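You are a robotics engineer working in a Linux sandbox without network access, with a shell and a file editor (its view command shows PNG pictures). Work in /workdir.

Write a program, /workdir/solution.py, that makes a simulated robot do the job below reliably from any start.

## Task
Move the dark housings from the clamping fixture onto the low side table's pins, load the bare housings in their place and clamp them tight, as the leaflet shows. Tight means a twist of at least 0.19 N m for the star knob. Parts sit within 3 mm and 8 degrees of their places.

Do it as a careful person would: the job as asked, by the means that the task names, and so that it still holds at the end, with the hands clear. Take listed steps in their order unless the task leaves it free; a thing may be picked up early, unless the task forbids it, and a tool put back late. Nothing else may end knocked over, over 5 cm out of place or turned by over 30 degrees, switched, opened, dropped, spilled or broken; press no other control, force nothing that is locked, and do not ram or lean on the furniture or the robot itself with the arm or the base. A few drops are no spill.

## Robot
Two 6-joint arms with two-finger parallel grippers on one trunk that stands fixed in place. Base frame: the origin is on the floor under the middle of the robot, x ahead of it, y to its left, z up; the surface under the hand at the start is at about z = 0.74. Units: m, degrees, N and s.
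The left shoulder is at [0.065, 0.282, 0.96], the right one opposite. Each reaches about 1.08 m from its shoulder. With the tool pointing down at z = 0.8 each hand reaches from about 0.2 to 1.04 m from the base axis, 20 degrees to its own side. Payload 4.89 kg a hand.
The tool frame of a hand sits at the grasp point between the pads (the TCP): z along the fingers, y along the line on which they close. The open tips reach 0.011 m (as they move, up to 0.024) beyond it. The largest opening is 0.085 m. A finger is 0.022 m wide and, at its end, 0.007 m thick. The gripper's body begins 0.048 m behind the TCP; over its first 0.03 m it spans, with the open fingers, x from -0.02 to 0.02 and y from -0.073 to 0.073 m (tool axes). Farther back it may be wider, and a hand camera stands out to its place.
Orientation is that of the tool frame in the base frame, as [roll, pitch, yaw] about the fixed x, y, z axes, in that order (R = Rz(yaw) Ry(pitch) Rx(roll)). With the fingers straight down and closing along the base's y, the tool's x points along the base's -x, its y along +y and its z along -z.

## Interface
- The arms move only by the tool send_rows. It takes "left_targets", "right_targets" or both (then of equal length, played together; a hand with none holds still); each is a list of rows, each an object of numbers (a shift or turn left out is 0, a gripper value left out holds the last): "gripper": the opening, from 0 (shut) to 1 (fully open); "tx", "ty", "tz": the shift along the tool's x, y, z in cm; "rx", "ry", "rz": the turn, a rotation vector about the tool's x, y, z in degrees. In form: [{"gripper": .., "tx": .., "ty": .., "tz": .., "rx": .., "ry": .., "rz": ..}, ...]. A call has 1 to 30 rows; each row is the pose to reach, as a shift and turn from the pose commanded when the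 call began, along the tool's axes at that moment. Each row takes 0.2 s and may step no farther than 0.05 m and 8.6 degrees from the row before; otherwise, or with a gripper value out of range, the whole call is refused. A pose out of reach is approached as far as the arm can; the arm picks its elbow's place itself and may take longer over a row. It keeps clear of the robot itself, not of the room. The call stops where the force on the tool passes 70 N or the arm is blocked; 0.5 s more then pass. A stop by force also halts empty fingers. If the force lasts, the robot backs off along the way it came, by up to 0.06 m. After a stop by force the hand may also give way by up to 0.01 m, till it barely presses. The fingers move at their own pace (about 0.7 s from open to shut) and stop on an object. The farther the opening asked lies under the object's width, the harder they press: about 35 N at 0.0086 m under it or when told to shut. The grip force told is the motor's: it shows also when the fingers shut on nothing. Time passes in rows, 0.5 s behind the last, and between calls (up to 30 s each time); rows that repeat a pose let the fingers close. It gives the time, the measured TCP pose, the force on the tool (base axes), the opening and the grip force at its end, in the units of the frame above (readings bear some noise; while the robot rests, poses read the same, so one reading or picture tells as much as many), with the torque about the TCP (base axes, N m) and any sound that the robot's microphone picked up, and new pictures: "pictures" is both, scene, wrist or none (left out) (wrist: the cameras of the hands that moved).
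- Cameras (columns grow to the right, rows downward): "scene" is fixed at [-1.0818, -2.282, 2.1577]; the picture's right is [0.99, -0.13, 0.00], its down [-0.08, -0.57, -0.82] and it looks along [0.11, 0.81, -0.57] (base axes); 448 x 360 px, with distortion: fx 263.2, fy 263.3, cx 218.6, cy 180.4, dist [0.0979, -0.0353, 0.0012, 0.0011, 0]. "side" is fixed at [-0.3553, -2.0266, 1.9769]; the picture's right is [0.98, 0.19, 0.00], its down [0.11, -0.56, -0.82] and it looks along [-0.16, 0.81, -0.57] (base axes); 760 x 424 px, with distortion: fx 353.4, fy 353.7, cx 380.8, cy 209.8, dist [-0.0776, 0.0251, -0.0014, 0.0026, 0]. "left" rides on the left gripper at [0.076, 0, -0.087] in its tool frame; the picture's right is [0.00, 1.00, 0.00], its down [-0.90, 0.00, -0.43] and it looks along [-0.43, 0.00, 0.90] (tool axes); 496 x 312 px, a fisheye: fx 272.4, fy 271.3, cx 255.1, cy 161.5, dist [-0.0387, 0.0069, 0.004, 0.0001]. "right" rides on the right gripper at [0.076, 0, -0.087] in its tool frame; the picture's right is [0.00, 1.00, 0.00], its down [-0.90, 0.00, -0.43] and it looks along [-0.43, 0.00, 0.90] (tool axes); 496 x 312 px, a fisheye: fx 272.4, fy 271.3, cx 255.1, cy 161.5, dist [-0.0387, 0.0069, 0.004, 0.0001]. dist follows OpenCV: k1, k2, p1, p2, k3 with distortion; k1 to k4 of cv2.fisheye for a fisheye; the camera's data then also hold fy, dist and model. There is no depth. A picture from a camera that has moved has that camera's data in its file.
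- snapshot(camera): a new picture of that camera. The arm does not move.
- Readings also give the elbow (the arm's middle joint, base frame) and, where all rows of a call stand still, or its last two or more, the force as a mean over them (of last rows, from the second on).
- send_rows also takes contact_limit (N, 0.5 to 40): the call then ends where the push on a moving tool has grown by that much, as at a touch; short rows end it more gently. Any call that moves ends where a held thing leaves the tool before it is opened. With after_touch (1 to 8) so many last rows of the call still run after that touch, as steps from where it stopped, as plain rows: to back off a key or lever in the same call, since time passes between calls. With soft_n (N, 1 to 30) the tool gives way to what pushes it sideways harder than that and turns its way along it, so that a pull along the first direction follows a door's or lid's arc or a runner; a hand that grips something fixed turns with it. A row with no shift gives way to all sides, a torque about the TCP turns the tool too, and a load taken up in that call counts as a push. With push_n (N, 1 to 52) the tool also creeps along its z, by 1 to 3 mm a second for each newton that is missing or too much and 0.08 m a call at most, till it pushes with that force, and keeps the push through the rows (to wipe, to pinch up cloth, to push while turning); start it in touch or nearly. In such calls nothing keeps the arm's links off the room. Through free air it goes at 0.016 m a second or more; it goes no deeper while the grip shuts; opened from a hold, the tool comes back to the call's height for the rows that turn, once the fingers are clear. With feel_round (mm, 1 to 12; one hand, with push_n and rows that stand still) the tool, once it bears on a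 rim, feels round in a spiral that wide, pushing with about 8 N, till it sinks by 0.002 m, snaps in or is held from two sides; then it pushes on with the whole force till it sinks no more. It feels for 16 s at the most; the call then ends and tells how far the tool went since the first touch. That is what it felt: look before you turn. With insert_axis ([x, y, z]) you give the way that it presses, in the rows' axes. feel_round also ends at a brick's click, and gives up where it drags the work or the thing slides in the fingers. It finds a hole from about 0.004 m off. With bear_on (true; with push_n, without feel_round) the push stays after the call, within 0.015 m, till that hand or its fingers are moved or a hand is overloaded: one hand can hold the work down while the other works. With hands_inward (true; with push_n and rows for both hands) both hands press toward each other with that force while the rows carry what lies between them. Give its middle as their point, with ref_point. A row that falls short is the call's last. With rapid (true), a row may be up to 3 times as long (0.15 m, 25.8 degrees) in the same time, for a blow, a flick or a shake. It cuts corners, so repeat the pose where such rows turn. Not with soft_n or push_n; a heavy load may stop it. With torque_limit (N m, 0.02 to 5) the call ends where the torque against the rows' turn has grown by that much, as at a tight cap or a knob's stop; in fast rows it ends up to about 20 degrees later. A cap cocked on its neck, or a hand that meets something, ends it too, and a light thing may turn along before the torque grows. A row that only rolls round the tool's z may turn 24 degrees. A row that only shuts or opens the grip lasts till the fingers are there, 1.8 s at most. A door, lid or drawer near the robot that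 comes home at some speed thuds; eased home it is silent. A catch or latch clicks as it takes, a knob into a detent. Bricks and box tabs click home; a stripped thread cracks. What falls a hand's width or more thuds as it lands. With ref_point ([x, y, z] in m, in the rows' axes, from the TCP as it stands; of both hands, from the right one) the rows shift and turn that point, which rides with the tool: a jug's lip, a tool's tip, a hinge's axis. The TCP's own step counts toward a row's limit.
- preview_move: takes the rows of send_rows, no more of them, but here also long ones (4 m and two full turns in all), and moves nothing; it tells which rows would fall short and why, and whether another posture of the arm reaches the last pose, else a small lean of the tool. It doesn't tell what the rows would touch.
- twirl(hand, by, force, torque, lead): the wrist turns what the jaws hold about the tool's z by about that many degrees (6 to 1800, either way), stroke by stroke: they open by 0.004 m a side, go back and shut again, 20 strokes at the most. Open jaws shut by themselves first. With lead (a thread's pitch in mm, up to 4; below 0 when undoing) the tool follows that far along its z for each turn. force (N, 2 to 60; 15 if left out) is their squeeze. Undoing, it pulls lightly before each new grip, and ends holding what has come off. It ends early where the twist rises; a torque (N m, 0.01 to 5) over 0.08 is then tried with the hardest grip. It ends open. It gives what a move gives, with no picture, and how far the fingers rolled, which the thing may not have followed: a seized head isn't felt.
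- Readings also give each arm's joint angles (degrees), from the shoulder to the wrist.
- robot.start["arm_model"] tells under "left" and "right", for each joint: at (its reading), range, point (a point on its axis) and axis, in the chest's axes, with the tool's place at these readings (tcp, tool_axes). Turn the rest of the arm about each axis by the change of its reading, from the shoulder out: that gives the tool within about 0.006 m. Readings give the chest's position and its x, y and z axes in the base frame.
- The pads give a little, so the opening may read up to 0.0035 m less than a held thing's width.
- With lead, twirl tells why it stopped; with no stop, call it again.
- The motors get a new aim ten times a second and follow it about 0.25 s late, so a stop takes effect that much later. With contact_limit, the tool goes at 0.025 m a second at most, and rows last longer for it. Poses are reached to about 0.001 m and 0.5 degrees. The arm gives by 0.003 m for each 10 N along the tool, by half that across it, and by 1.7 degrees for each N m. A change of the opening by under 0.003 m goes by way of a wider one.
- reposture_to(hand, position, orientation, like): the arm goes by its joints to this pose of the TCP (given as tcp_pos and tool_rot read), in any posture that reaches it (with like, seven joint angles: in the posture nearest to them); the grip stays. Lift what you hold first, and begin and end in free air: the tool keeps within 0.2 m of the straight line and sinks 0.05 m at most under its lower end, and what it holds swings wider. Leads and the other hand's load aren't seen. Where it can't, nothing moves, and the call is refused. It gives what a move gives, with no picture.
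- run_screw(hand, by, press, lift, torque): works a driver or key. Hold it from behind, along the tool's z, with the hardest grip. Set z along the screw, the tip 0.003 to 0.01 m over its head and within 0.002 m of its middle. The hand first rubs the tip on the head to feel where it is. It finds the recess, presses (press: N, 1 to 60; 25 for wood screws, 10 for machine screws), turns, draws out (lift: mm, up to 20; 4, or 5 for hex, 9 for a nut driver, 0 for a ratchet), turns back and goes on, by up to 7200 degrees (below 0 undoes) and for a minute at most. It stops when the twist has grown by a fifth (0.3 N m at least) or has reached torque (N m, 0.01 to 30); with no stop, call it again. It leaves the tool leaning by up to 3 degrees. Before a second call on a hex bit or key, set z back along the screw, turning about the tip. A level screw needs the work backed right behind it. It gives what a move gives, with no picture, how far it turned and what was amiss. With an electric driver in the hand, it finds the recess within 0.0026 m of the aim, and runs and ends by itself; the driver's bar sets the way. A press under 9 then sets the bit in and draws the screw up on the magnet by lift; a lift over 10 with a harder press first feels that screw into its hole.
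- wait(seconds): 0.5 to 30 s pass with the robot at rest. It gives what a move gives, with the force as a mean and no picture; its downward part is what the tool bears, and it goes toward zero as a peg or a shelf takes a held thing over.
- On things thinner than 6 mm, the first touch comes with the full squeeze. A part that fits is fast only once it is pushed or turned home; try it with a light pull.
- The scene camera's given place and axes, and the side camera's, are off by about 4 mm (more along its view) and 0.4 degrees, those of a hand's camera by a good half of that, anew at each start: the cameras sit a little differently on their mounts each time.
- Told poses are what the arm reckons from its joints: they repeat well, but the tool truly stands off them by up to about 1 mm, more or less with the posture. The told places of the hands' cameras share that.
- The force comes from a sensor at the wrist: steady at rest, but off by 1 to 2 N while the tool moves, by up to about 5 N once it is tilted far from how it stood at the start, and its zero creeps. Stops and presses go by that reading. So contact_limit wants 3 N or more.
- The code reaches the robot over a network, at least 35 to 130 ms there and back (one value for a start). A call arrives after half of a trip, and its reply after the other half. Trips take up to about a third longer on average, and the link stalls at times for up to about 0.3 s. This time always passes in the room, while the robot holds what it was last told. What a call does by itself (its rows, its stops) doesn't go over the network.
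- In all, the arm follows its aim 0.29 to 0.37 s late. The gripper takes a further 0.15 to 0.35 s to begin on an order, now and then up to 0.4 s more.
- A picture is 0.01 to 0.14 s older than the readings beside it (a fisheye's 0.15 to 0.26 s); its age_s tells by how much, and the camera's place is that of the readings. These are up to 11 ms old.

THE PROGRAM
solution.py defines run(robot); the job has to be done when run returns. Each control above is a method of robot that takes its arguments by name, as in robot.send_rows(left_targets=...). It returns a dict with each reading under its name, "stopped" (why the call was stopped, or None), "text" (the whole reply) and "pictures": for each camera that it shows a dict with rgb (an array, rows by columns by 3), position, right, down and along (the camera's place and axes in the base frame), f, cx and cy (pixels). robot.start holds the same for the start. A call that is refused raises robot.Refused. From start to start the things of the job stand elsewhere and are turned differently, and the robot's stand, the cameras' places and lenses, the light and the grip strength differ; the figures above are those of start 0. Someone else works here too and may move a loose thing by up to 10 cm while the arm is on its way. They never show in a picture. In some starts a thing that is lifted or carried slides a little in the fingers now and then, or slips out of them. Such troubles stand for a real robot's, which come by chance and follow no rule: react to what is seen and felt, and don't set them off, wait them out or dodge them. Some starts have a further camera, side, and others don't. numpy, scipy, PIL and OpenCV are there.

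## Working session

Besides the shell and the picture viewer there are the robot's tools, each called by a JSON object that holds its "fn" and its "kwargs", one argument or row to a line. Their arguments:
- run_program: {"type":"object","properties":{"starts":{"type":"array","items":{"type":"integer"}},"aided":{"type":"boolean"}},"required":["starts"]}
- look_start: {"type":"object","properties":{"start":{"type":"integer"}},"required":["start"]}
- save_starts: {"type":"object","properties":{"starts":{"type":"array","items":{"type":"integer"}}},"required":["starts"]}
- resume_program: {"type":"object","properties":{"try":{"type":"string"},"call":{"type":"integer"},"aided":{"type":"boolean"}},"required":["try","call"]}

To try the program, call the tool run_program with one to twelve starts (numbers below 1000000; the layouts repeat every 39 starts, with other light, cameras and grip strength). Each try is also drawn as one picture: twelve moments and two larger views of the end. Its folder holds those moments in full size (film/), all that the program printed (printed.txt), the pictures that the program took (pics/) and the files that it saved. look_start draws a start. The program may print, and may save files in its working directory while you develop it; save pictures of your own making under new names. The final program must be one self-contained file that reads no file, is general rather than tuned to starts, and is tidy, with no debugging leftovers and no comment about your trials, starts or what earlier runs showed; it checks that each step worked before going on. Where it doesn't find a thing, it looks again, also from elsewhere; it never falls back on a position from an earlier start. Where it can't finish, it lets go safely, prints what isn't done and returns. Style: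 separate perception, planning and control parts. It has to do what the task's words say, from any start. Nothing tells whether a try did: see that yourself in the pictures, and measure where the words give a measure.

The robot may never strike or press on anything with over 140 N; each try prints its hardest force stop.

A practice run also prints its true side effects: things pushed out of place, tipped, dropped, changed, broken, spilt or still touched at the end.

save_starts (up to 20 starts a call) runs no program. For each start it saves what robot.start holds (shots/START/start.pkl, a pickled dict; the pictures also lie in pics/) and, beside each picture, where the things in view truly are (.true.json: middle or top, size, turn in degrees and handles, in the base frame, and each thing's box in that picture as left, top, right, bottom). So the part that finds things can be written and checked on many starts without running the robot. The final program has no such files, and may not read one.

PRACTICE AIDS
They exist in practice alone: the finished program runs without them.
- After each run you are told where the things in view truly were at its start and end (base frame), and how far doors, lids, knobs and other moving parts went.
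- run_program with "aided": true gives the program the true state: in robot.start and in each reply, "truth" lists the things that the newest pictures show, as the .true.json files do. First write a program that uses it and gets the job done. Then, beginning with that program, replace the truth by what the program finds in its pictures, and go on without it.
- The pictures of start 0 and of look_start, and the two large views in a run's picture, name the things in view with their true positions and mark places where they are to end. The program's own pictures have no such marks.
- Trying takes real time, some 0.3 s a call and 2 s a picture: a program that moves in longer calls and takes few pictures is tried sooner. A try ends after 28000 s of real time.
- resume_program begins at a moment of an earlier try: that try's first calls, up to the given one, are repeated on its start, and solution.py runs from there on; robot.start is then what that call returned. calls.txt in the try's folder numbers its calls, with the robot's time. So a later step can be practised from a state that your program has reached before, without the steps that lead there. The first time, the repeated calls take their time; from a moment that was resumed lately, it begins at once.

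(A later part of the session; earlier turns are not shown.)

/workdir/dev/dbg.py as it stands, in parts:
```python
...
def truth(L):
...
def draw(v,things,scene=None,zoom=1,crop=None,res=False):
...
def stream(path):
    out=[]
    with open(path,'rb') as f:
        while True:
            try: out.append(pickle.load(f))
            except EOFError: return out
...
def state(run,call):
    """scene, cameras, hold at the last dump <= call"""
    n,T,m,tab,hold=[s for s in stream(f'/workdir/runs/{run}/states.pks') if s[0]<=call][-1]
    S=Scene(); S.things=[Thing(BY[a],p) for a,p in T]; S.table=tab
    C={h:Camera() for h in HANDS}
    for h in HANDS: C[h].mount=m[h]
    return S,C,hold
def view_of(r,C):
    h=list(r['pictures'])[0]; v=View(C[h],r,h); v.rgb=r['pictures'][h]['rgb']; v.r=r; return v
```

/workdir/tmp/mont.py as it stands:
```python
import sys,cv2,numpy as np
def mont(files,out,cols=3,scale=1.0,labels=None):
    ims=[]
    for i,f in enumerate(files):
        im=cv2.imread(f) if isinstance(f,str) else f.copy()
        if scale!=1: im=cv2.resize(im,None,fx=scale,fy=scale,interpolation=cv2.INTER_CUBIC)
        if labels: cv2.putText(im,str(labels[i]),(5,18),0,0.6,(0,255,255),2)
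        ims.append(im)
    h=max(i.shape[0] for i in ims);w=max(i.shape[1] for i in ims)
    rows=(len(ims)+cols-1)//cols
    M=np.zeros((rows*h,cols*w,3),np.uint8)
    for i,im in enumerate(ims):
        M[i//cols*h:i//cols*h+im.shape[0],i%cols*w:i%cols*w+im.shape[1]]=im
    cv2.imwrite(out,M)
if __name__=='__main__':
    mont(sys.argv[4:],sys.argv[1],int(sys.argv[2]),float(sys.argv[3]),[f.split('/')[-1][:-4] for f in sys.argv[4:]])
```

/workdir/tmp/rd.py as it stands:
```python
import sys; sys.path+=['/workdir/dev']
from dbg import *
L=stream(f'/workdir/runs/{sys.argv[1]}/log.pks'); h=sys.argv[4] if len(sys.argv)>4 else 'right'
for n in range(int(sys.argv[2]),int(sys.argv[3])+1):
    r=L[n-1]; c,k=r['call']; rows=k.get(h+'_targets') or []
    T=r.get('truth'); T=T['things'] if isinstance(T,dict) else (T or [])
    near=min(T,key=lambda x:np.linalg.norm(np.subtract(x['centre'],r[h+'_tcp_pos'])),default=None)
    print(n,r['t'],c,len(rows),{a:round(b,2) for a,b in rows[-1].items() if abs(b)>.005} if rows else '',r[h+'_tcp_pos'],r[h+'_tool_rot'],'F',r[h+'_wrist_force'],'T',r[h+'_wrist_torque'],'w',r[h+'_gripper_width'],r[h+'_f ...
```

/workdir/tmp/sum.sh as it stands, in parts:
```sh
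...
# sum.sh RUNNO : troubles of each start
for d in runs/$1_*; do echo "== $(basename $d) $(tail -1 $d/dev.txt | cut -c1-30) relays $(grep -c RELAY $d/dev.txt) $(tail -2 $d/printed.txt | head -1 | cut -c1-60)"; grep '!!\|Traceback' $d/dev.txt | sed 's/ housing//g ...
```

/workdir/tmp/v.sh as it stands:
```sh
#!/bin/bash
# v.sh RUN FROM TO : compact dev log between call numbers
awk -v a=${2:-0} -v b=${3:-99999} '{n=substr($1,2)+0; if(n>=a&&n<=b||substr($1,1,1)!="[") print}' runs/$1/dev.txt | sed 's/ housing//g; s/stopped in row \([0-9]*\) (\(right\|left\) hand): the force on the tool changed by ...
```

```bash
cd /workdir; bash tmp/v.sh 022_start4041 527 650 | cut -c1-220;  python3 tmp/rd.py 022_start4041 562 576 | cut -c1-330
```

```text
[527 1229s] LOOKED [ 0.48 -0.49] missing []
[527 1229s] PICK right star knob (0.4403 -0.6044 0.7500) yaw 3.6 lean 0.0 yaw-30.0 tilt0.0 at[-0. 0. 26.] sp22
[532 1241s] confirm star knob (0.4397 -0.6037 0.7500) yaw 2.5 lean 0.0 fit 0.51 ERR [-1.3 1.3 0. ] dyaw 1.5 lean 0.0/180
[534 1245s] confirm star knob (0.4400 -0.6038 0.7500) yaw 2.0 lean 0.0 fit 0.43 ERR [-1. 1.2 0. ] dyaw 1.0 lean 0.0/180
[540 1258s] grip yaw-29.7 tilt9.4 at[-3. 0.2 26.9] sp22 w 34.4 edge 0.42 ERR [-0.6 1.4 -1.2] dyaw 0.2 lean 9.7/180
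[543 1265s] SEAT [ 0.5748 -0.2488 0.878 ] station [ 0.5748 -0.2488]
[544 1266s] grip yaw-29.6 tilt10.7 at[-2.8 -0.3 26.2] sp22 w 34.4 edge 0.42 ERR [-0.9 2.3 -1.4] dyaw 0.1 lean 1.6/171
[546 1270s] grip yaw-29.6 tilt9.0 at[-3.4 0.2 27.2] sp22 w 34.4 edge 0.38 ERR [-0.3 0.7 -2.3] dyaw -0.1 lean 1.9/169
[548 1273s] grip yaw-29.8 tilt9.3 at[-3.5 0.4 27.1] sp22 w 34.4 edge 0.46 ERR [-0.4 0.9 -1.4] dyaw 0.2 lean 0.5/171
[550 1277s] stop r8 [0.5707, -0.248, 0.9089] F [0.4, 0.6, -0.9] T [-0.09, 0.13, -0.03]
[552 1279s] grip yaw-29.4 tilt10.2 at[-3.5 0.2 26.6] sp22 w 34.4 edge 0.42 ERR [-0.1 1.2 -1.5] dyaw -0.3 lean 1.0/171
[554 1283s] stop r7 [0.5714, -0.2486, 0.9103] F [0.2, 0.2, 0.7] T [-0.02, 0.04, 0.0]
[556 1285s] grip yaw-30.1 tilt9.7 at[-3.3 0.6 26.9] sp22 w 34.4 edge 0.40 ERR [-0.2 1.7 -1.3] dyaw 0.9 lean 1.3/170
[558 1288s] grip yaw-30.1 tilt8.9 at[-3.5 0.7 27.5] sp22 w 34.4 edge 0.45 ERR [ 0.1 1.6 -1.8] dyaw 0.8 lean 0.9/170
[560 1292s] stop r8 [0.5729, -0.2488, 0.9102] F [0.1, 0.1, 1.0] T [0.0, 0.12, 0.01]
[562 1294s] grip yaw-30.7 tilt9.7 at[-3.3 0.1 26.8] sp22 w 34.4 edge 0.46 ERR [-0.2 2. -1.3] dyaw 0.6 lean 0.8/171
[564 1297s] grip yaw-30.1 tilt9.4 at[-3.5 0.5 27.1] sp22 w 34.4 edge 0.44 ERR [-0.4 1.1 -1.8] dyaw 0.6 lean 0.5/171
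[566 1301s] seated; station [ 0.5748 -0.249 ]
[569 1307s] confirm star knob (0.5724 -0.2480 0.8815) yaw 2.6 lean 1.1 fit 0.40 ERR [-2.6 2. 1.5] dyaw 2.6 lean 1.1/180
[573 1316s] confirm star knob (0.5740 -0.2498 0.8798) yaw 0.9 lean 0.9 fit 0.46 ERR [-1. 0.2 -0.2] dyaw 0.9 lean 0.9/180
[575 1320s] !! _confirm the star knob isn't where it was expected
[575 1320s] confirm star knob (0.5741 -0.2488 0.8769) yaw -0.3 lean 1.1 fit 0.34 ERR [-0.9 1.2 -3.1] dyaw -0.3 lean 1.1/180
[576 1322s] RECOVER
[587 1350s] LOOKED [ 0.57 -0.25] missing []
[590 1356s] confirm star knob (0.5747 -0.2495 0.8764) yaw -1.0 lean 1.3 fit 0.48 ERR [-0.3 0.5 -3.6] dyaw -1.0 lean 1.3/180
[592 1360s] confirm star knob (0.5744 -0.2497 0.8758) yaw -0.8 lean 0.8 fit 0.40 ERR [-0.6 0.3 -4.2] dyaw -0.8 lean 0.8/180
[593 1362s] !! tighten there is no room to grip the star knob
[593 1362s] RECOVER
[605 1393s] LOOKED [ 0.57 -0.25] missing []
[605 1393s] !! advance the star knob is out of reach
[605 1393s] RECOVER
[615 1420s] LOOKED [ 0.57 -0.25] missing []
[615 1420s] !! advance the star knob is out of reach
[615 1420s] RECOVER
[625 1447s] LOOKED [ 0.57 -0.25] missing []
[625 1447s] !! advance the star knob is out of reach
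[625 1447s] RECOVER
[635 1473s] LOOKED [ 0.57 -0.25] missing []
[635 1473s] !! advance the star knob is out of reach
[635 1473s] RECOVER
[645 1500s] LOOKED [ 0.57 -0.25] missing []
[645 1500s] !! advance the star knob is out of reach
[646 1505s] END
562 1293.9 send_rows 1 {} [0.5727, -0.2481, 0.9185] [-179.9, 8.9, 149.9] F [0.4, -0.5, -0.7] T [0.06, 0.05, 0.01] w 0.0344 36.1 ([0.576, -0.25, 0.903], -90.0, 171) {} 
563 1295.7 send_rows 2 {'tx': 0.2, 'ty': -0.21, 'tz': 0.04, 'rx': 0.38, 'ry': -0.74, 'rz': 0.53} [0.57, -0.2494, 0.9183] [-179.8, 9.6, 149.5] F [0.8, 0.3, 0.2] T [-0.05, 0.11, -0.02] w 0.0344 36.2 ([0.574, -0.251, 0.903], -91.0, 170) {} 
564 1296.6 send_rows 1 {} [0.57, -0.2494, 0.9182] [-179.8, 9.6, 149.5] F [0.5, 0.4, 0.2] T [-0.05, 0.07, -0.02] w 0.0344 36.2 ([0.574, -0.251, 0.903], -91.0, 171) {} 
565 1298.3 send_rows 1 {'tx': 0.07, 'ty': 0.07, 'rx': 0.39, 'ry': 0.18, 'rz': -0.44} [0.5697, -0.248, 0.9181] [-179.1, 9.5, 150.1] F [0.4, -0.1, -0.5] T [0.01, 0.05, 0.0] w 0.0344 36.0 ([0.573, -0.25, 0.903], -90.0, 171) {} 
566 1301.1 send_rows 10 {'tx': 0.27, 'ty': -0.01, 'tz': 1.78, 'rx': -0.21, 'ry': 0.08, 'rz': 0.15} [0.5704, -0.2479, 0.9011] [-179.4, 9.6, 150.1] F [3.9, 3.8, 2.5] T [0.04, -0.05, 0.04] w 0.0344 35.9 ([0.574, -0.25, 0.886], -90.0, 170) {} 
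567 1303.5 send_rows 1 {'gripper': 0.54} [0.5705, -0.2478, 0.9009] [-179.4, 9.6, 150.1] F [0.3, 0.5, -0.1] T [-0.07, 0.02, 0.01] w 0.0462 0.1 ([0.575, -0.25, 0.88], -90.0, 180) {} 
568 1306.0 send_rows 9 {'tz': -9.98} [0.556, -0.2391, 0.9986] [-179.2, 9.4, 149.6] F [0.6, 0.1, -0.4] T [-0.03, 0.06, -0.02] w 0.0462 0.1 ([0.575, -0.25, 0.88], -90.0, 180) {} 
569 1307.0 send_rows 1 {} [0.5561, -0.2391, 0.9985] [-179.2, 9.3, 149.6] F [0.8, 0.4, -0.1] T [-0.06, 0.1, -0.01] w 0.0462 0.0 ([0.575, -0.25, 0.88], -90.0, 180) {} 
570 1308.7 send_rows 1 {'gripper': 0.67} [0.5561, -0.2391, 0.9986] [-179.2, 9.4, 149.6] F [0.7, 0.1, -0.4] T [-0.02, 0.09, -0.01] w 0.0577 0.0 ([0.575, -0.25, 0.88], -90.0, 180) {} 
571 1311.7 send_rows 11 {'tx': -0.91, 'ty': -0.06, 'tz': 0.08, 'rx': -3.18, 'ry': 3.77, 'rz': -61.44} [0.5638, -0.2451, 0.9985] [-176.0, 2.4, -148.5] F [0.3, 0.1, -0.1] T [-0.03, 0.04, 0.01] w 0.0577 0.1 ([0.575, -0.25, 0.88], -90.0, 180) {} 
572 1314.6 send_rows 11 {'tx': -0.36, 'ty': -0.79, 'tz': -0.23, 'rx': -4.64, 'ry': -1.12, 'rz': -61.07} [0.5706, -0.2491, 1.0014] [-179.5, 0.7, -87.5] F [0.5, 0.2, 0.5] T [-0.05, 0.09, 0.01] w 0.0577 0.1 ([0.575, -0.25, 0.88], -90.0, 180) {} 
573 1315.6 send_rows 1 {} [0.5707, -0.2491, 1.0015] [-179.5, 0.7, -87.5] F [-0.1, -0.2, 0.1] T [-0.01, 0.0, 0.0] w 0.0577 0.1 ([0.575, -0.25, 0.88], -90.0, 180) {} 
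574 1318.8 send_rows 12 {'tx': 0.26, 'ty': -0.28, 'tz': 4.67, 'rx': -0.51, 'ry': -0.22, 'rz': 1.65} [0.574, -0.2513, 0.9554] [-179.6, 1.2, -89.0] F [0.2, -0.4, 0.4] T [0.05, 0.03, 0.02] w 0.0577 0.0 ([0.575, -0.25, 0.88], -90.0, 180) {} 
575 1319.8 send_rows 1 {} [0.5739, -0.2513, 0.9555] [-179.6, 1.2, -89.0] F [0.3, 0.1, 0.3] T [-0.02, 0.04, 0.02] w 0.0577 0.0 ([0.575, -0.25, 0.88], -90.0, 180) {} 
576 1321.7 send_rows 5 {'tz': -4.14} [0.5739, -0.2519, 0.996] [-179.7, 1.2, -89.0] F [0.4, 0.0, -0.4] T [-0.01, 0.06, -0.01] w 0.0577 0.0 ([0.575, -0.25, 0.88], -90.0, 180) {} 
```

```bash
cd /workdir; for r in runs/01[6-9]_* runs/02[0-2]_*; do [ -f $r/dev.txt ] && awk -v r=$(basename $r) '/PICK/{p=$0; if(want){print "     next:", $0; want=0}} /!!.*left the tool|DROPPED/{print r, $0; print "     held:", p; want=1; wc=1} /confirm/{if(wc){print "     conf:", $0; wc=0}}' $r/dev.txt; done | sed -E 's/the (right|left) hand didn.t get through: stopped in//; s/; the commanded.*//' | cut -c1-150 | grep -v "^     next" | awk '{printf "%s\n", $0}' | head -220
```

```text
016_start1059 [236 516s] !! pick  row 11 (right hand): the held thing left the tool
     held: [221 479s] PICK right spider (0.6165 0.2341 0.7500) yaw 40.2 lean 0.0 yaw-90.0 tilt0.0 at[ 0.   0.  23.5] sp22
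     conf: [258 572s]   confirm spider (0.6179 0.2357 0.7500) yaw 41.3 lean 0.0 fit 0.63 ERR [ 0.9 -0.3  0. ] dyaw 0.3 lean 0.0/0
016_start1059 [266 589s] !! pick  row 10 (right hand): the held thing left the tool
     held: [251 554s] PICK right spider (0.6173 0.2356 0.7500) yaw 40.1 lean 0.0 yaw-0.0 tilt0.0 at[-0.   0.  23.5] sp22
     conf: [287 644s]   confirm spider (0.6202 0.2361 0.7500) yaw 41.3 lean 0.0 fit 0.69 ERR [ 1.2 -0.9  0. ] dyaw 0.3 lean 0.0/0
019_start2002 [203 438s] DROPPED bare housing from [ 0.692 -0.207  0.982]
     held: [187 406s] PICK right bare housing (0.8243 -0.0192 0.7820) yaw -32.7 lean 0.0 yaw-0.0 tilt0.0 at[-2.  0. 53.] sp22
     conf: [219 486s]   confirm bare housing (0.8127 -0.2332 0.7820) yaw 86.4 lean 0.0 fit 0.64 ERR [-0.3  0.8  0. ] dyaw 0.4 lean 0.0/0
019_start2002 [322 702s] DROPPED spider from [0.797 0.15  0.912]
     held: [303 663s] PICK left spider (0.7800 0.3013 0.7500) yaw 19.6 lean 0.0 yaw-0.0 tilt0.0 at[-0.   0.  23.5] sp22
     conf: [338 737s]   confirm spider (0.7959 0.1513 0.7500) yaw 12.8 lean 0.0 fit 0.63 ERR [-0.1  0.3  0. ] dyaw -0.2 lean 0.0/0
019_start2003 [113 257s] !! _move  row 11 (right hand): the held thing left the tool
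     held: [99 227s] PICK right dark housing (0.5463 -0.0900 0.7879) yaw -93.0 lean 16.0 yaw45.0 tilt0.0 at[ 3.3  5.  53. ] sp22
     conf: [128 294s] !! _confirm the dark housing isn't where it was expected
019_start2003 [224 513s] DROPPED bare housing from [ 0.705 -0.043  0.928]
     held: [206 472s] PICK right bare housing (0.5959 0.1468 0.7820) yaw 170.0 lean 0.0 yaw-0.0 tilt0.0 at[-2.  0. 53.] sp22
     conf: [238 549s]   confirm bare housing (0.7480 0.0896 0.7820) yaw 100.4 lean 0.0 fit 0.72 ERR [-0.   0.6  0. ] dyaw -0.6 lean 0.0/0
019_start2003 [397 892s] DROPPED spider from [ 0.678 -0.149  0.935]
     held: [378 851s] PICK left spider (0.6841 0.3163 0.7500) yaw 33.7 lean 0.0 yaw-0.0 tilt0.0 at[-0.   0.  23.5] sp22
     conf: [449 1041s] !! _confirm the bare housing isn't where it was expected
019_start2004 [167 377s] DROPPED dark housing from [ 0.643 -0.585  0.93 ]
     held: [149 340s] PICK right dark housing (0.4709 -0.4206 0.7820) yaw -1.7 lean 0.0 yaw-0.0 tilt0.0 at[-2.  0. 53.] sp22
019_start2005 [94 227s] DROPPED dark housing from [ 0.507 -0.404  0.93 ]
     held: [76 181s] PICK right dark housing (0.5245 -0.0479 0.8080) yaw 89.5 lean 0.4 yaw-0.0 tilt0.0 at[-2.  0. 53.] sp22
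     conf: [150 390s]   confirm dark housing (0.5634 -0.2095 0.7960) yaw -86.9 lean 0.2 fit 0.60 ERR [-0.6 -0.5  0. ] dyaw 0.1 lean 0.2/0
019_start2005 [191 481s] DROPPED star knob from [ 0.828 -0.5    0.903]
     held: [171 432s] PICK right star knob (0.7457 -0.3400 0.7500) yaw 52.1 lean 0.0 yaw150.0 tilt0.0 at[ 0. -0. 26.] sp22
019_start2006 [67 153s] DROPPED dark housing from [ 0.81  -0.427  0.93 ]
     held: [51 121s] PICK right dark housing (0.7779 -0.2403 0.7820) yaw 1.3 lean 0.0 yaw-0.0 tilt0.0 at[-2.  0. 53.] sp22
     conf: [83 197s]   confirm dark housing (0.7636 -0.3859 0.7884) yaw -0.9 lean 16.3 fit 0.45 ERR [1.6 0.1 0.4] dyaw -0.9 lean 16.3/17
019_start2006 [650 1300s] DROPPED spider from [ 0.622 -0.063  0.924]
     held: [632 1264s] PICK right spider (0.5172 0.1770 0.7500) yaw 52.4 lean 0.0 yaw-0.0 tilt0.0 at[-0.   0.  23.5] sp22
     conf: [667 1338s]   confirm spider (0.6212 -0.0638 0.7587) yaw 23.0 lean 5.8 fit 0.65 ERR [0.2 0.2 0.7] dyaw 0.0 lean 5.8/6
019_start2006 [704 1410s] DROPPED star knob from [ 0.576 -0.743  0.908]
     held: [686 1375s] PICK right star knob (0.6753 -0.6808 0.7500) yaw 21.0 lean 0.0 yaw-90.0 tilt30.0 at[ -0.  -10.   28.3] sp22
     conf: [722 1456s]   confirm star knob (0.6736 -0.7578 0.7500) yaw 18.7 lean 0.0 fit 0.68 ERR [0.6 0.2 0. ] dyaw -0.3 lean 0.0/0
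019_start2007 [123 276s] DROPPED dark housing from [ 0.846 -0.383  0.978]
     held: [105 236s] PICK right dark housing (0.8895 -0.2871 0.7820) yaw -65.6 lean 0.0 yaw-135.0 tilt0.0 at[ 3.3  5.  53. ] sp22
     conf: [139 317s]   confirm dark housing (0.9869 -0.5719 0.7666) yaw -31.3 lean 90.2 fit 0.61 ERR [-0.1 -0.9  0.6] dyaw -1.3 lean 90.2/91
019_start2007 [151 344s] !! _move  row 7 (right hand): the held thing left the tool
     held: [134 303s] PICK right dark housing (0.9871 -0.5711 0.7666) yaw -30.8 lean 91.7 yaw120.0 tilt45.0 at[-0.7  1.4 47.7] sp22
     conf: [169 390s]   confirm dark housing (0.5786 -0.6132 0.7675) yaw 159.2 lean 90.0 fit 0.19 ERR [ 1.6 -1.2  0.5] dyaw -178.8 lean 90.0/91
019_start2008 [186 424s] DROPPED bare housing from [ 0.705 -0.087  0.928]
     held: [168 385s] PICK right bare housing (0.4966 -0.0062 0.7820) yaw -35.6 lean 0.0 yaw-0.0 tilt0.0 at[-2.  0. 53.] sp22
     conf: [200 462s]   confirm bare housing (0.6544 0.1320 0.7820) yaw -39.5 lean 0.0 fit 0.74 ERR [ 0.4 -1.   0. ] dyaw -0.5 lean 0.0/0
019_start2009 [260 591s] DROPPED bare housing from [ 0.523 -0.1    0.929]
     held: [241 551s] PICK left bare housing (0.7998 0.1485 0.7820) yaw 160.6 lean 0.0 yaw180.0 tilt0.0 at[-2.  0. 53.] sp22
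     conf: [276 638s]   confirm bare housing (0.5696 -0.1049 0.8046) yaw 72.1 lean 9.6 fit 0.57 ERR [-0.4 -0.9  0.6] dyaw -0.9 lean 9.6/10
019_start2009 [323 736s] DROPPED spider from [0.662 0.031 0.923]
     held: [305 697s] PICK left spider (0.6685 0.3264 0.7500) yaw -1.9 lean 0.0 yaw-0.0 tilt0.0 at[-0.   0.  23.5] sp22
     conf: [342 782s]   confirm spider (0.6598 0.0318 0.7575) yaw 1.5 lean 6.5 fit 0.63 ERR [-1.2 -1.2  0.5] dyaw 0.5 lean 6.5/7
019_start2010 [200 436s] DROPPED bare housing from [ 0.718 -0.073  0.932]
     held: [183 403s] PICK right bare housing (0.7437 0.0164 0.7820) yaw 33.6 lean 0.0 yaw-0.0 tilt0.0 at[-2.  0. 53.] sp22
     conf: [214 472s]   confirm bare housing (0.4094 0.0303 0.7820) yaw 0.9 lean 0.0 fit 0.70 ERR [-0.6 -0.7  0. ] dyaw -0.1 lean 0.0/0
019_start2010 [364 787s] DROPPED spider from [0.636 0.036 0.922]
     held: [347 753s] PICK right spider (0.5618 0.2202 0.7500) yaw -0.1 lean 0.0 yaw-0.0 tilt0.0 at[-0.   0.  23.5] sp22
     conf: [381 827s]   confirm spider (0.6349 0.0345 0.7500) yaw 38.4 lean 0.0 fit 0.64 ERR [-1.1 -1.5  0. ] dyaw 0.4 lean 0.0/0
019_start2010 [419 908s] DROPPED star knob from [ 0.58  -0.257  0.96 ]
     held: [401 869s] PICK right star knob (0.4707 -0.6792 0.7500) yaw 22.4 lean 0.0 yaw-150.0 tilt0.0 at[ 0.  0. 26.] sp22
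     conf: [478 1051s]   confirm star knob (0.5814 -0.2569 0.8696) yaw 80.2 lean 1.2 fit 0.57 ERR [-0.6 -0.9  0.6] dyaw 0.2 lean 1.2/0
019_start2012 [197 429s] DROPPED dark housing from [ 0.628 -0.569  0.936]
     held: [178 392s] PICK right dark housing (0.5303 -0.4804 0.7820) yaw -0.5 lean 0.0 yaw-45.0 tilt0.0 at[ 3.3 -5.  53. ] sp22
     conf: [213 469s]   confirm dark housing (0.5850 -0.5654 0.7820) yaw -57.0 lean 0.0 fit 0.63 ERR [2.  0.6 0. ] dyaw 0.0 lean 0.0/0
019_start2012 [369 782s] DROPPED spider from [0.769 0.128 0.899]
     held: [350 742s] PICK left spider (0.8376 0.2038 0.7500) yaw 54.4 lean 0.0 yaw-0.0 tilt0.0 at[-0.   0.  23.5] sp22
     conf: [388 826s]   confirm spider (0.7709 0.1281 0.7500) yaw 47.2 lean 0.0 fit 0.57 ERR [0.9 1.1 0. ] dyaw 0.2 lean 0.0/0
019_start2012 [424 900s] DROPPED star knob from [ 0.743 -0.337  0.963]
     held: [407 864s] PICK right star knob (0.7607 -0.7625 0.7500) yaw 33.8 lean 0.0 yaw30.0 tilt0.0 at[-0. -0. 26.] sp22
     conf: [481 1038s] !! _confirm the star knob isn't where it was expected
019_start2013 [118 266s] DROPPED dark housing from [ 0.449 -0.605  0.93 ]
     held: [100 230s] PICK right dark housing (0.3805 -0.6606 0.7820) yaw 179.6 lean 0.0 yaw135.0 tilt0.0 at[ 3.3 -5.  53. ] sp22
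     conf: [136 316s]   confirm dark housing (0.2961 -0.6642 0.7668) yaw 69.9 lean 89.8 fit 0.33 ERR [ 1.1 -1.2  0.8] dyaw -1.1 lean 89.8/91
019_start2013 [395 860s] DROPPED spider from [ 0.586 -0.242  0.937]
     held: [377 825s] PICK right spider (0.7288 0.0881 0.7500) yaw 21.6 lean 0.0 yaw-0.0 tilt0.0 at[-0.   0.  23.5] sp22
     conf: [413 903s]   confirm spider (0.7198 -0.1726 0.7627) yaw 10.8 lean 2.3 fit 0.53 ERR [-0.2 -0.6 11.7] dyaw -0.2 lean 2.3/178
019_start2013 [452 986s] DROPPED star knob from [ 0.596 -0.288  0.964]
     held: [432 940s] PICK right star knob (0.6264 -0.7309 0.7500) yaw 49.8 lean 0.0 yaw30.0 tilt0.0 at[-0. -0. 26.] sp22
     conf: [623 1412s] !! _confirm the star knob isn't where it was expected
019_start2014 [119 277s] DROPPED dark housing from [ 0.762 -0.35   1.01 ]
     held: [102 235s] PICK right dark housing (0.8254 -0.3329 0.7820) yaw -92.1 lean 0.0 yaw150.0 tilt15.0 at[-4.5  1.4 84.6] sp22
020_start3003 [78 199s] !! _move  row 5 (right hand): the held thing left the tool
     held: [59 148s] PICK right star knob (0.6191 -0.6299 0.7592) yaw -47.5 lean 89.8 yaw180.0 tilt45.0 at[-14.1   0.   25.1] sp22
     conf: [98 249s]   confirm star knob (0.8741 -0.6880 0.7500) yaw 24.1 lean 0.0 fit 0.65 ERR [0.1 1.  0. ] dyaw 1.1 lean 0.0/0
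020_start3003 [108 272s] !! _move  row 16 (right hand): the held thing left the tool
     held: [92 235s] PICK right star knob (0.8736 -0.6883 0.7500) yaw 23.5 lean 0.0 yaw-150.0 tilt0.0 at[ 0.  0. 26.] sp22
     conf: [123 305s]   confirm star knob (0.8654 -0.6597 0.7500) yaw 34.6 lean 0.0 fit 0.65 ERR [-0.6  0.3  0. ] dyaw -0.4 lean 0.0/0
020_start3003 [137 336s] !! _set_down  row 9 (right hand): the held thing left the tool
     held: [119 297s] PICK right star knob (0.8658 -0.6598 0.7500) yaw 35.1 lean 0.0 yaw30.0 tilt0.0 at[-0. -0. 26.] sp22
021_start4043 [294 627s] !! _seat  row 11 (right hand): the held thing left the tool
     held: [273 588s] PICK right spider (0.7796 0.0694 0.7500) yaw 8.1 lean 0.0 yaw-0.0 tilt0.0 at[-0.   0.  23.5] sp22
021_start4043 [299 635s] !! _move  row 5 (right hand): the held thing left the tool
     held: [273 588s] PICK right spider (0.7796 0.0694 0.7500) yaw 8.1 lean 0.0 yaw-0.0 tilt0.0 at[-0.   0.  23.5] sp22
     conf: [309 660s] !! _confirm the spider isn't where it was expected
021_start4046 [300 638s] !! _move  row 11 (right hand): the held thing left the tool
     held: [282 596s] PICK right star knob (0.6526 -0.6459 0.7500) yaw 21.5 lean 0.0 yaw90.0 tilt15.0 at[-0.  -4.5 27.9] sp22
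     conf: [316 675s]   confirm star knob (0.4279 -0.7173 0.7500) yaw 41.8 lean 0.0 fit 0.70 ERR [-0.1  1.7  0. ] dyaw -0.2 lean 0.0/0
021_start4048 [320 724s] !! _move  row 11 (right hand): the held thing left the tool
     held: [302 680s] PICK right star knob (0.7275 -0.7827 0.7500) yaw -4.1 lean 0.0 yaw-150.0 tilt0.0 at[ 0.  0. 30.] sp22
     conf: [335 759s]   confirm star knob (0.7933 -0.7389 0.7500) yaw 18.5 lean 0.0 fit 0.68 ERR [-0.7  0.1  0. ] dyaw 0.5 lean 0.0/0
021_start4054 [267 605s] !! pick  row 7 (right hand): the held thing left the tool
     held: [253 574s] PICK right spider (0.5215 0.1714 0.7500) yaw 21.9 lean 0.0 yaw-0.0 tilt0.0 at[-0.   0.  23.5] sp22
     conf: [288 659s]   confirm spider (0.4984 0.1624 0.7500) yaw 13.9 lean 0.0 fit 0.62 ERR [-1.6 -0.6  0. ] dyaw -0.1 lean 0.0/0
021_start4054 [296 676s] !! pick  row 11 (right hand): the held thing left the tool
     held: [281 642s] PICK right spider (0.5004 0.1638 0.7500) yaw 14.0 lean 0.0 yaw90.0 tilt0.0 at[-0.  -0.  23.5] sp22
     conf: [317 731s]   confirm spider (0.4982 0.1638 0.7500) yaw 12.3 lean 0.0 fit 0.67 ERR [-0.8 -1.2  0. ] dyaw 0.3 lean 0.0/0
022_start4032 [338 703s] !! pick  row 11 (left hand): the held thing left the tool
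     held: [324 674s] PICK left spider (0.8164 0.1887 0.7500) yaw 8.3 lean 0.0 yaw-0.0 tilt0.0 at[-0.   0.  23.5] sp22
     conf: [352 731s]   confirm spider (0.8150 0.1890 0.7500) yaw 8.2 lean 0.0 fit 0.58 ERR [-1.  1.  0.] dyaw 0.2 lean 0.0/0
022_start4032 [412 854s] !! _move  row 3 (right hand): the held thing left the tool
     held: [397 821s] PICK right star knob (0.8451 -0.6929 0.7500) yaw 1.8 lean 0.0 yaw90.0 tilt0.0 at[-0. -0. 26.] sp22
     conf: [427 888s]   confirm star knob (0.8438 -0.6923 0.7500) yaw 1.9 lean 0.0 fit 0.66 ERR [-1.2 -0.3  0. ] dyaw -0.1 lean 0.0/0
022_start4035 [269 584s] !! _move  row 3 (right hand): the held thing left the tool
     held: [255 553s] PICK right spider (0.6379 0.2149 0.7500) yaw 83.6 lean 0.0 yaw-0.0 tilt0.0 at[-0.   0.  23.5] sp22
     conf: [291 639s]   confirm spider (0.6487 0.2011 0.7500) yaw -5.8 lean 0.0 fit 0.64 ERR [-0.3 -0.9  0. ] dyaw 0.2 lean 0.0/0
022_start4036 [290 623s] !! _move  row 5 (left hand): the held thing left the tool
     held: [274 590s] PICK left spider (0.7522 0.2953 0.7500) yaw 44.2 lean 0.0 yaw-0.0 tilt0.0 at[-0.   0.  23.5] sp22
     conf: [307 663s]   confirm spider (0.7532 0.2549 0.7500) yaw 27.0 lean 0.0 fit 0.59 ERR [-1.8 -0.1  0. ] dyaw 0.0 lean 0.0/0
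022_start4039 [397 920s] !! pick  row 5 (right hand): the held thing left the tool
     held: [383 889s] PICK right spider (0.5617 0.1568 0.7500) yaw 13.6 lean 0.0 yaw90.0 tilt0.0 at[-0.  -0.  23.5] sp22
     conf: [418 973s]   confirm spider (0.5560 0.1616 0.7500) yaw 14.7 lean 0.0 fit 0.62 ERR [-1.   0.6  0. ] dyaw -0.3 lean 0.0/0
022_start4040 [383 865s] !! _move  row 12 (right hand): the held thing left the tool
     held: [365 824s] PICK right spider (0.6793 0.0598 0.7500) yaw 60.6 lean 0.0 yaw-0.0 tilt0.0 at[-0.   0.  23.5] sp22
     conf: [400 905s]   confirm spider (0.8117 -0.1751 0.7642) yaw 65.1 lean 12.4 fit 0.71 ERR [-1.3 -0.1  1.2] dyaw 0.1 lean 12.4/12
022_start4041 [91 228s] !! _move  row 11 (right hand): the held thing left the tool
     held: [75 189s] PICK right dark housing (0.4185 -0.3902 0.7663) yaw -49.5 lean 90.6 yaw105.0 tilt75.0 at[-0.5  5.6 44.1] sp22
     conf: [109 280s]   confirm dark housing (0.4199 -0.2680 0.7665) yaw -55.4 lean 90.3 fit 0.49 ERR [-0.1  1.   0.5] dyaw -0.4 lean 90.3/91
022_start4041 [175 423s] !! _move  row 8 (right hand): the held thing left the tool
     held: [159 389s] PICK right dark housing (0.3894 -0.4086 0.7672) yaw 60.5 lean 93.4 yaw-60.0 tilt75.0 at[-1.7  3.2 44.1] sp22
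     conf: [192 468s]   confirm dark housing (0.2288 -0.5896 0.7669) yaw -154.4 lean 90.5 fit 0.47 ERR [-0.2  1.4  0.9] dyaw 0.6 lean 90.5/91
022_start4041 [201 488s] !! _move  row 5 (right hand): the held thing left the tool
     held: [187 453s] PICK right dark housing (0.2278 -0.5896 0.7673) yaw -155.8 lean 92.2 yaw60.0 tilt45.0 at[-0.7 -1.4 47.7] sp22
     conf: [214 521s]   confirm dark housing (0.2833 -0.4799 0.7666) yaw -134.8 lean 90.5 fit 0.49 ERR [0.3 1.1 0.6] dyaw 1.2 lean 90.5/91
022_start4041 [439 1021s] !! _move  row 6 (right hand): the held thing left the tool
     held: [424 990s] PICK right spider (0.7285 0.0887 0.7500) yaw 21.5 lean 0.0 yaw-0.0 tilt0.0 at[-0.   0.  23.5] sp22
     conf: [455 1058s]   confirm spider (0.7312 0.0057 0.7500) yaw 3.9 lean 0.0 fit 0.64 ERR [-0.8  1.7  0. ] dyaw -0.1 lean 0.0/0
022_start4041 [487 1128s] !! _move  row 4 (right hand): the held thing left the tool
     held: [474 1097s] PICK right star knob (0.6254 -0.7285 0.7500) yaw 50.6 lean 0.0 yaw30.0 tilt0.0 at[-0. -0. 26.] sp22
     conf: [505 1175s]   confirm star knob (0.4909 -0.7472 0.7500) yaw -16.5 lean 0.0 fit 0.58 ERR [-0.1  1.8  0. ] dyaw 0.5 lean 0.0/180
022_start4041 [515 1198s] !! _move  row 10 (right hand): the held thing left the tool
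     held: [499 1159s] PICK right star knob (0.4902 -0.7473 0.7500) yaw -17.3 lean 0.0 yaw-90.0 tilt0.0 at[ 0.  0. 26.] sp22
     conf: [532 1241s]   confirm star knob (0.4397 -0.6037 0.7500) yaw 2.5 lean 0.0 fit 0.51 ERR [-1.3  1.3  0. ] dyaw 1.5 lean 0.0/180
```

```bash
cd /workdir; cat tmp/slides.py; python3 tmp/slides.py 'runs/02[12]_*' 2>&1 | cut -c1-170 | head -80
```

```text
import re,glob,sys,numpy as np
for f in sorted(glob.glob(f'/workdir/runs/{sys.argv[1]}_*/dev.txt')):
    out=[]; p=None; n=0
    for l in open(f):
        m=re.search(r'yaw(-?[\d.]+) tilt([\d.]+) at\[(.*?)\]',l)
        if not m: continue
        v=np.r_[float(m[1]),float(m[2]),np.array(m[3].split(),float)]
        if 'PICK' in l: p=v; name=l.split()[4]; told=0; n+=1
        elif p is not None:
            d=v-p; d[0]=(d[0]+180)%360-180
            if (abs(d[0])>3 or abs(d[1])>3 or abs(d[4])>2.5 or np.hypot(d[2],d[3])>3.5) and told<1:
                out.append(f"{l.split()[0][1:]}:{name} {np.round(d,1).tolist()}"); told+=1
    print(f.split('/')[-2],n,out)
```

```bash
cd /workdir; python3 tmp/slides.py '02[12]' 2>&1 | cut -c1-400
```

```text
021_start4043 12 []
021_start4044 10 ['295:star [0.3, 1.0, -0.3, -0.9, 4.5]']
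021_start4045 11 []
021_start4046 11 ['70:dark [-0.1, 0.7, 3.8, 0.3, -0.2]']
021_start4047 12 ['329:star [0.5, 0.5, 0.5, -0.8, 3.2]']
021_start4048 12 []
021_start4049 11 ['63:dark [-10.3, 0.1, 1.5, 1.0, 0.3]']
021_start4050 10 []
021_start4051 10 []
021_start4052 10 ['90:dark [3.5, 2.8, 1.4, 1.8, -0.3]']
021_start4053 10 []
021_start4054 15 []
022_start4030 10 []
022_start4031 10 []
022_start4032 16 ['279:bare [0.5, 1.4, -1.3, 0.6, 2.7]']
022_start4033 10 []
022_start4034 11 []
022_start4035 11 ['201:bare [0.0, 0.7, -0.5, 0.9, 2.8]']
022_start4036 13 []
022_start4037 10 []
022_start4038 13 []
022_start4039 15 ['68:dark [-3.9, 0.6, 1.0, 0.1, 1.6]', '96:dark [-1.7, 3.5, -2.2, -1.7, 0.3]', '162:dark [1.5, 0.4, -8.2, 12.7, -1.1]']
022_start4040 16 ['93:dark [1.9, -4.4, -12.1, -21.5, 4.2]', '431:star [0.3, 1.0, 1.2, -0.2, 12.4]']
022_start4041 19 ['513:star [0.8, 0.8, -0.1, 0.6, 3.7]', '540:star [0.3, 9.4, -3.0, 0.2, 0.9]']
```

```bash
cd /workdir; cat tmp/ov.py; cat dev/dbg.py; cat tmp/t19.py; cat tmp/t23.py; ls runs/019_start2013; grep -n "spider" runs/019_start2013/dev.txt | cut -c1-160; df -h /workdir | tail -1
```

```text
# ov.py RUN call... : overlay of scene (+held thing) on the pictures of these calls (dev.txt numbers)
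import sys; sys.path+=['/workdir/dev']
from dbg import *
run=sys.argv[1]; L=stream(f'/workdir/runs/{run}/log.pks'); ims=[]; lab=[]
raw='-r' in sys.argv; cls='-c' in sys.argv; z=2 if '-z' in sys.argv else 1
for a in [a for a in sys.argv[2:] if a[0]!='-']:
    n=int(a); i=n-1
    while not L[i]['pictures']: i-=1
    S,C,hold=state(run,n); v=view_of(L[i],C); T=list(S.things)
    if hold and hold[0] in L[i]['pictures'] and v.r[hold[0]+'_gripper_width']>.01: T.append(Thing(BY[hold[1]],v.tool@inverse(hold[2])))
    ims.append(draw(v,[] if raw else T,zoom=z)); lab.append(i+1)
    if cls: ims.append(cv2.resize(PAL[v.colours],None,fx=z,fy=z,interpolation=0)); lab.append('')
mont(ims,'/workdir/tmp/a.png',2 if z==2 else 3 if not cls else 4,labels=lab)
import sys,pickle,time; sys.path+=['/workdir/dev','/workdir/tmp']
from sol import *
import sol
from mont import mont
PAL=np.zeros((256,3),np.uint8)
for k,c in {GREEN:(60,130,60),DARK:(20,20,20),LIGHT:(190,190,190),YELLOW:(0,255,255),BLUE:(255,90,0),TAN:(40,120,255),CREAM:(200,235,255),MASKED:(120,0,120)}.items(): PAL[k]=c
def load(path,cams=None):
    L=pickle.load(open(path,'rb')); cams=cams or {h:Camera() for h in HANDS}; V=[]
    for r in L:
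        for h in HANDS:
            if h in r.get('pictures',{}):
                v=View(cams[h],r,h); v.r=r; v.hand=h; v.rgb=r['pictures'][h]['rgb']; V.append(v)
    return V,cams,L
def truth(L):
    T={}
    for r in L:
        t=r.get('truth'); t=t['things'] if isinstance(t,dict) else (t or [])
        for x in t: T[(x['name'],round(x['centre'][0],2),round(x['centre'][1],2))]=x
    out=[]
    for x in T.values():
        if not any(y['name']==x['name'] and np.linalg.norm(np.subtract(y['centre'],x['centre']))<.01 for y in out): out.append(x)
    return out

def draw(v,things,scene=None,zoom=1,crop=None,res=False):
    im=cv2.resize(v.rgb[...,::-1],None,fx=zoom,fy=zoom,interpolation=cv2.INTER_CUBIC)
    for t in things:
        c=visible_contours(t,v,scene if scene is not None else things)
        if not len(c): continue
        uv=(v.project(c[:,:3])+.5)*zoom-.5
        for u in uv: cv2.circle(im,(int(u[0]*16),int(u[1]*16)),12 if zoom>1 else 6,(0,0,255),-1,cv2.LINE_AA,4)
    if crop is not None:
        u=(v.project(crop[0])*zoom).astype(int); r=crop[1]
        im=cv2.copyMakeBorder(im,r,r,r,r,cv2.BORDER_CONSTANT); u=np.clip(u,0,[496*zoom,312*zoom]); im=im[u[1]:u[1]+2*r,u[0]:u[0]+2*r]
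    return im
def ps(t):
    m=t.middle; R=t.pose[:3,:3]
    return f"{t.shape.name:13s} ({m[0]:.4f} {m[1]:7.4f} {m[2]:.4f}) yaw {np.degrees(np.arctan2(R[1,0],R[0,0])):6.1f} lean {lean_of(t.pose):4.1f}"

def stream(path):
    out=[]
    with open(path,'rb') as f:
        while True:
            try: out.append(pickle.load(f))
            except EOFError: return out
BY={s.name:s for s in EXPECTED}
def state(run,call):
    """scene, cameras, hold at the last dump <= call"""
    n,T,m,tab,hold=[s for s in stream(f'/workdir/runs/{run}/states.pks') if s[0]<=call][-1]
    S=Scene(); S.things=[Thing(BY[a],p) for a,p in T]; S.table=tab
    C={h:Camera() for h in HANDS}
    for h in HANDS: C[h].mount=m[h]
    return S,C,hold
def view_of(r,C):
    h=list(r['pictures'])[0]; v=View(C[h],r,h); v.rgb=r['pictures'][h]['rgb']; v.r=r; return v
# t19.py RUN call: replay the look-around that ended at this call, verbosely
import sys; sys.path+=['/workdir/dev']
from dbg import *
run=sys.argv[1]; L=stream(f'/workdir/runs/{run}/log.pks'); nv=int(sys.argv[3]) if len(sys.argv)>3 else 3
n=int(sys.argv[2])
S,C,hold=state(run,n-1); V=[]; i=n-1
while len(V)<nv:
    if L[i]['pictures']: V.append(view_of(L[i],C))
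    i-=1
T=truth([v.r for v in V])
for t in S.things:
    if t.shape in PARTS and t.pose[2,3]>.76 and lean_of(t.pose)<3: t.seated=True
def err(t):
    c=[x for x in T if t.shape.name in x['name']]
    if not c: return ''
    x=min(c,key=lambda x:np.linalg.norm(t.middle-x['centre'])); return f"ERR {np.round((t.middle-x['centre'])*1e3)} yaw {x['yaw']} tilt {x['tilt']}"
f=Scene.settle
def g(self,t,views,spread=None):
    r=f(self,t,views,spread); print('  settle',ps(t),f'{r:.2f}',err(t)); return r
Scene.settle=g
t0=time.time(); S.survey(V); print('time',time.time()-t0,'missing',[m.name for m in S.missing()])
for t in S.things: print(ps(t),f'{S.fit(t,V):.2f}',err(t))
mont([draw(v,S.things) for v in V],'/workdir/tmp/a.png',3)
# t23.py RUN... : replay the first look-around (and following survey) after each drop
import sys,re,glob,os; sys.path+=['/workdir/dev']
from dbg import *
for run in [os.path.basename(p) for a in sys.argv[1:] for p in sorted(glob.glob('/workdir/runs/'+a))]:
  L=stream(f'/workdir/runs/{run}/log.pks'); D=open(f'/workdir/runs/{run}/dev.txt').read().splitlines(); ev=None
  for line in D:
    m=re.match(r'\[(\d+) ',line)
    if not m: continue
    n=int(m[1])
    if 'DROPPED' in line or ('!!' in line and 'left the tool' in line): ev=n
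    if ev and 'LOOKED' in line:
        S,C,hold=state(run,ev); 
        V=[view_of(r,C) for r in L[ev:n] if r['pictures']][-3:]; T=truth([v.r for v in V])
        if not hold: print(run,ev,'no hold'); ev=None; continue
        for t in S.things:
            if t.shape in PARTS and t.pose[2,3]>.76 and lean_of(t.pose)<3: t.seated=True
        old=list(S.things); t0=time.time(); S.survey(V); out=[]
        for t in S.things:
            if t in old: continue
            c=[x for x in T if t.shape.name in x['name']]; x=min(c,key=lambda x:np.linalg.norm(t.middle-x['centre'])) if c else None
            R=t.pose[:3,:3]; mm=360/t.shape.symmetry
            out.append(f"{t.shape.name} fit {S.fit(t,V):.2f} ex {exposure(t,V,S.things):.2f} "+(f"d {np.linalg.norm(t.middle-x['centre'])*1e3:.0f} dyaw {(np.degrees(np.arctan2(R[1,0],R[0,0]))-x['yaw']-(30 if t.shape is KNOB else 0)+mm/2)%mm-mm/2:.0f} lean {lean_of(t.pose):.0f}/{x['tilt']}" if x else 'PHANTOM'))
        un=[(x['name'],x['centre'],x['tilt']) for x in T if x['name']!='leaflet' and any(s.name in x['name'] for s in PARTS) and not any(np.linalg.norm(t.middle-x['centre'])<.015 for t in S.things)]
        print(run[9:],ev,n,f'{time.time()-t0:.0f}s',hold[1],'->',out,'missing',[m.name for m in S.missing()],un or ''); ev=None
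calls.txt
dev.txt
film
film.png
log.pks
pics
printed.txt
solution.py
states.pks
122:[377 825s] PICK right spider (0.7288 0.0881 0.7500) yaw 21.6 lean 0.0 yaw-0.0 tilt0.0 at[-0.   0.  23.5] sp22
123:[382 834s]   confirm spider (0.7292 0.0876 0.7500) yaw 21.5 lean 0.0 fit 0.60 ERR [ 0.2 -1.4  0. ] dyaw -0.5 lean 0.0/0
124:[384 838s]   confirm spider (0.7291 0.0877 0.7500) yaw 21.5 lean 0.0 fit 0.54 ERR [ 0.1 -1.3  0. ] dyaw -0.5 lean 0.0/0
126:[395 860s] DROPPED spider from [ 0.586 -0.242  0.937]
130:[407 887s] PICK left spider (0.7204 -0.1735 0.7610) yaw 10.7 lean 1.8 yaw180.0 tilt0.0 at[ 0.  -0.  23.5] sp22
131:[413 903s]   confirm spider (0.7198 -0.1726 0.7627) yaw 10.8 lean 2.3 fit 0.53 ERR [-0.2 -0.6 11.7] dyaw -0.2 lean 2.3/178
132:[415 906s]   confirm spider (0.7199 -0.1727 0.7632) yaw 10.8 lean 2.2 fit 0.55 ERR [-0.1 -0.7 12.2] dyaw -0.2 lean 2.2/178
139:[432 940s]   confirm spider (0.5743 -0.2503 0.8610) yaw 0.1 lean 0.2 fit 0.53 ERR [-0.7 -0.3 12. ] dyaw 0.1 lean 0.2/180
/dev/vda        252G  6.7G   75G   9% /
```

```bash
cd /workdir; cat > tmp/crop.py <<'EOF'
# crop.py shape RUN:call ... : zoomed crops round the true place of a thing
import sys; sys.path+=['/workdir/dev']
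from dbg import *
name=sys.argv[1]; ims=[]; lab=[]; cache={}
for a in sys.argv[2:]:
    run,n=a.split(':'); n=int(n); L=cache.setdefault(run,None) or stream(f'/workdir/runs/{run}/log.pks'); cache[run]=L; i=n-1
    while not L[i]['pictures']: i-=1
    S,C,hold=state(run,n); v=view_of(L[i],C); x=[x for x in truth([v.r]) if name in x['name']]
    if not x: continue
    ims.append(draw(v,[],zoom=3 if name=='knob' else 2,crop=(np.array(x[0]['centre']),170))); lab.append(f"{i+1} t{x[0]['tilt']}")
mont(ims,'/workdir/tmp/a.png',4,labels=lab)
EOF
python3 tmp/crop.py knob 022_start4041:479 022_start4041:482 022_start4041:499 022_start4041:495 022_start4041:532 022_start4041:534 022_start4041:540 022_start4041:527; cp tmp/a.png tmp/b.png; python3 tmp/crop.py spider 019_start2013:382 019_start2013:384 019_start2013:407 019_start2013:403 019_start2013:399 019_start2013:413 019_start2013:415 019_start2013:421
```

```text
(no output)
```

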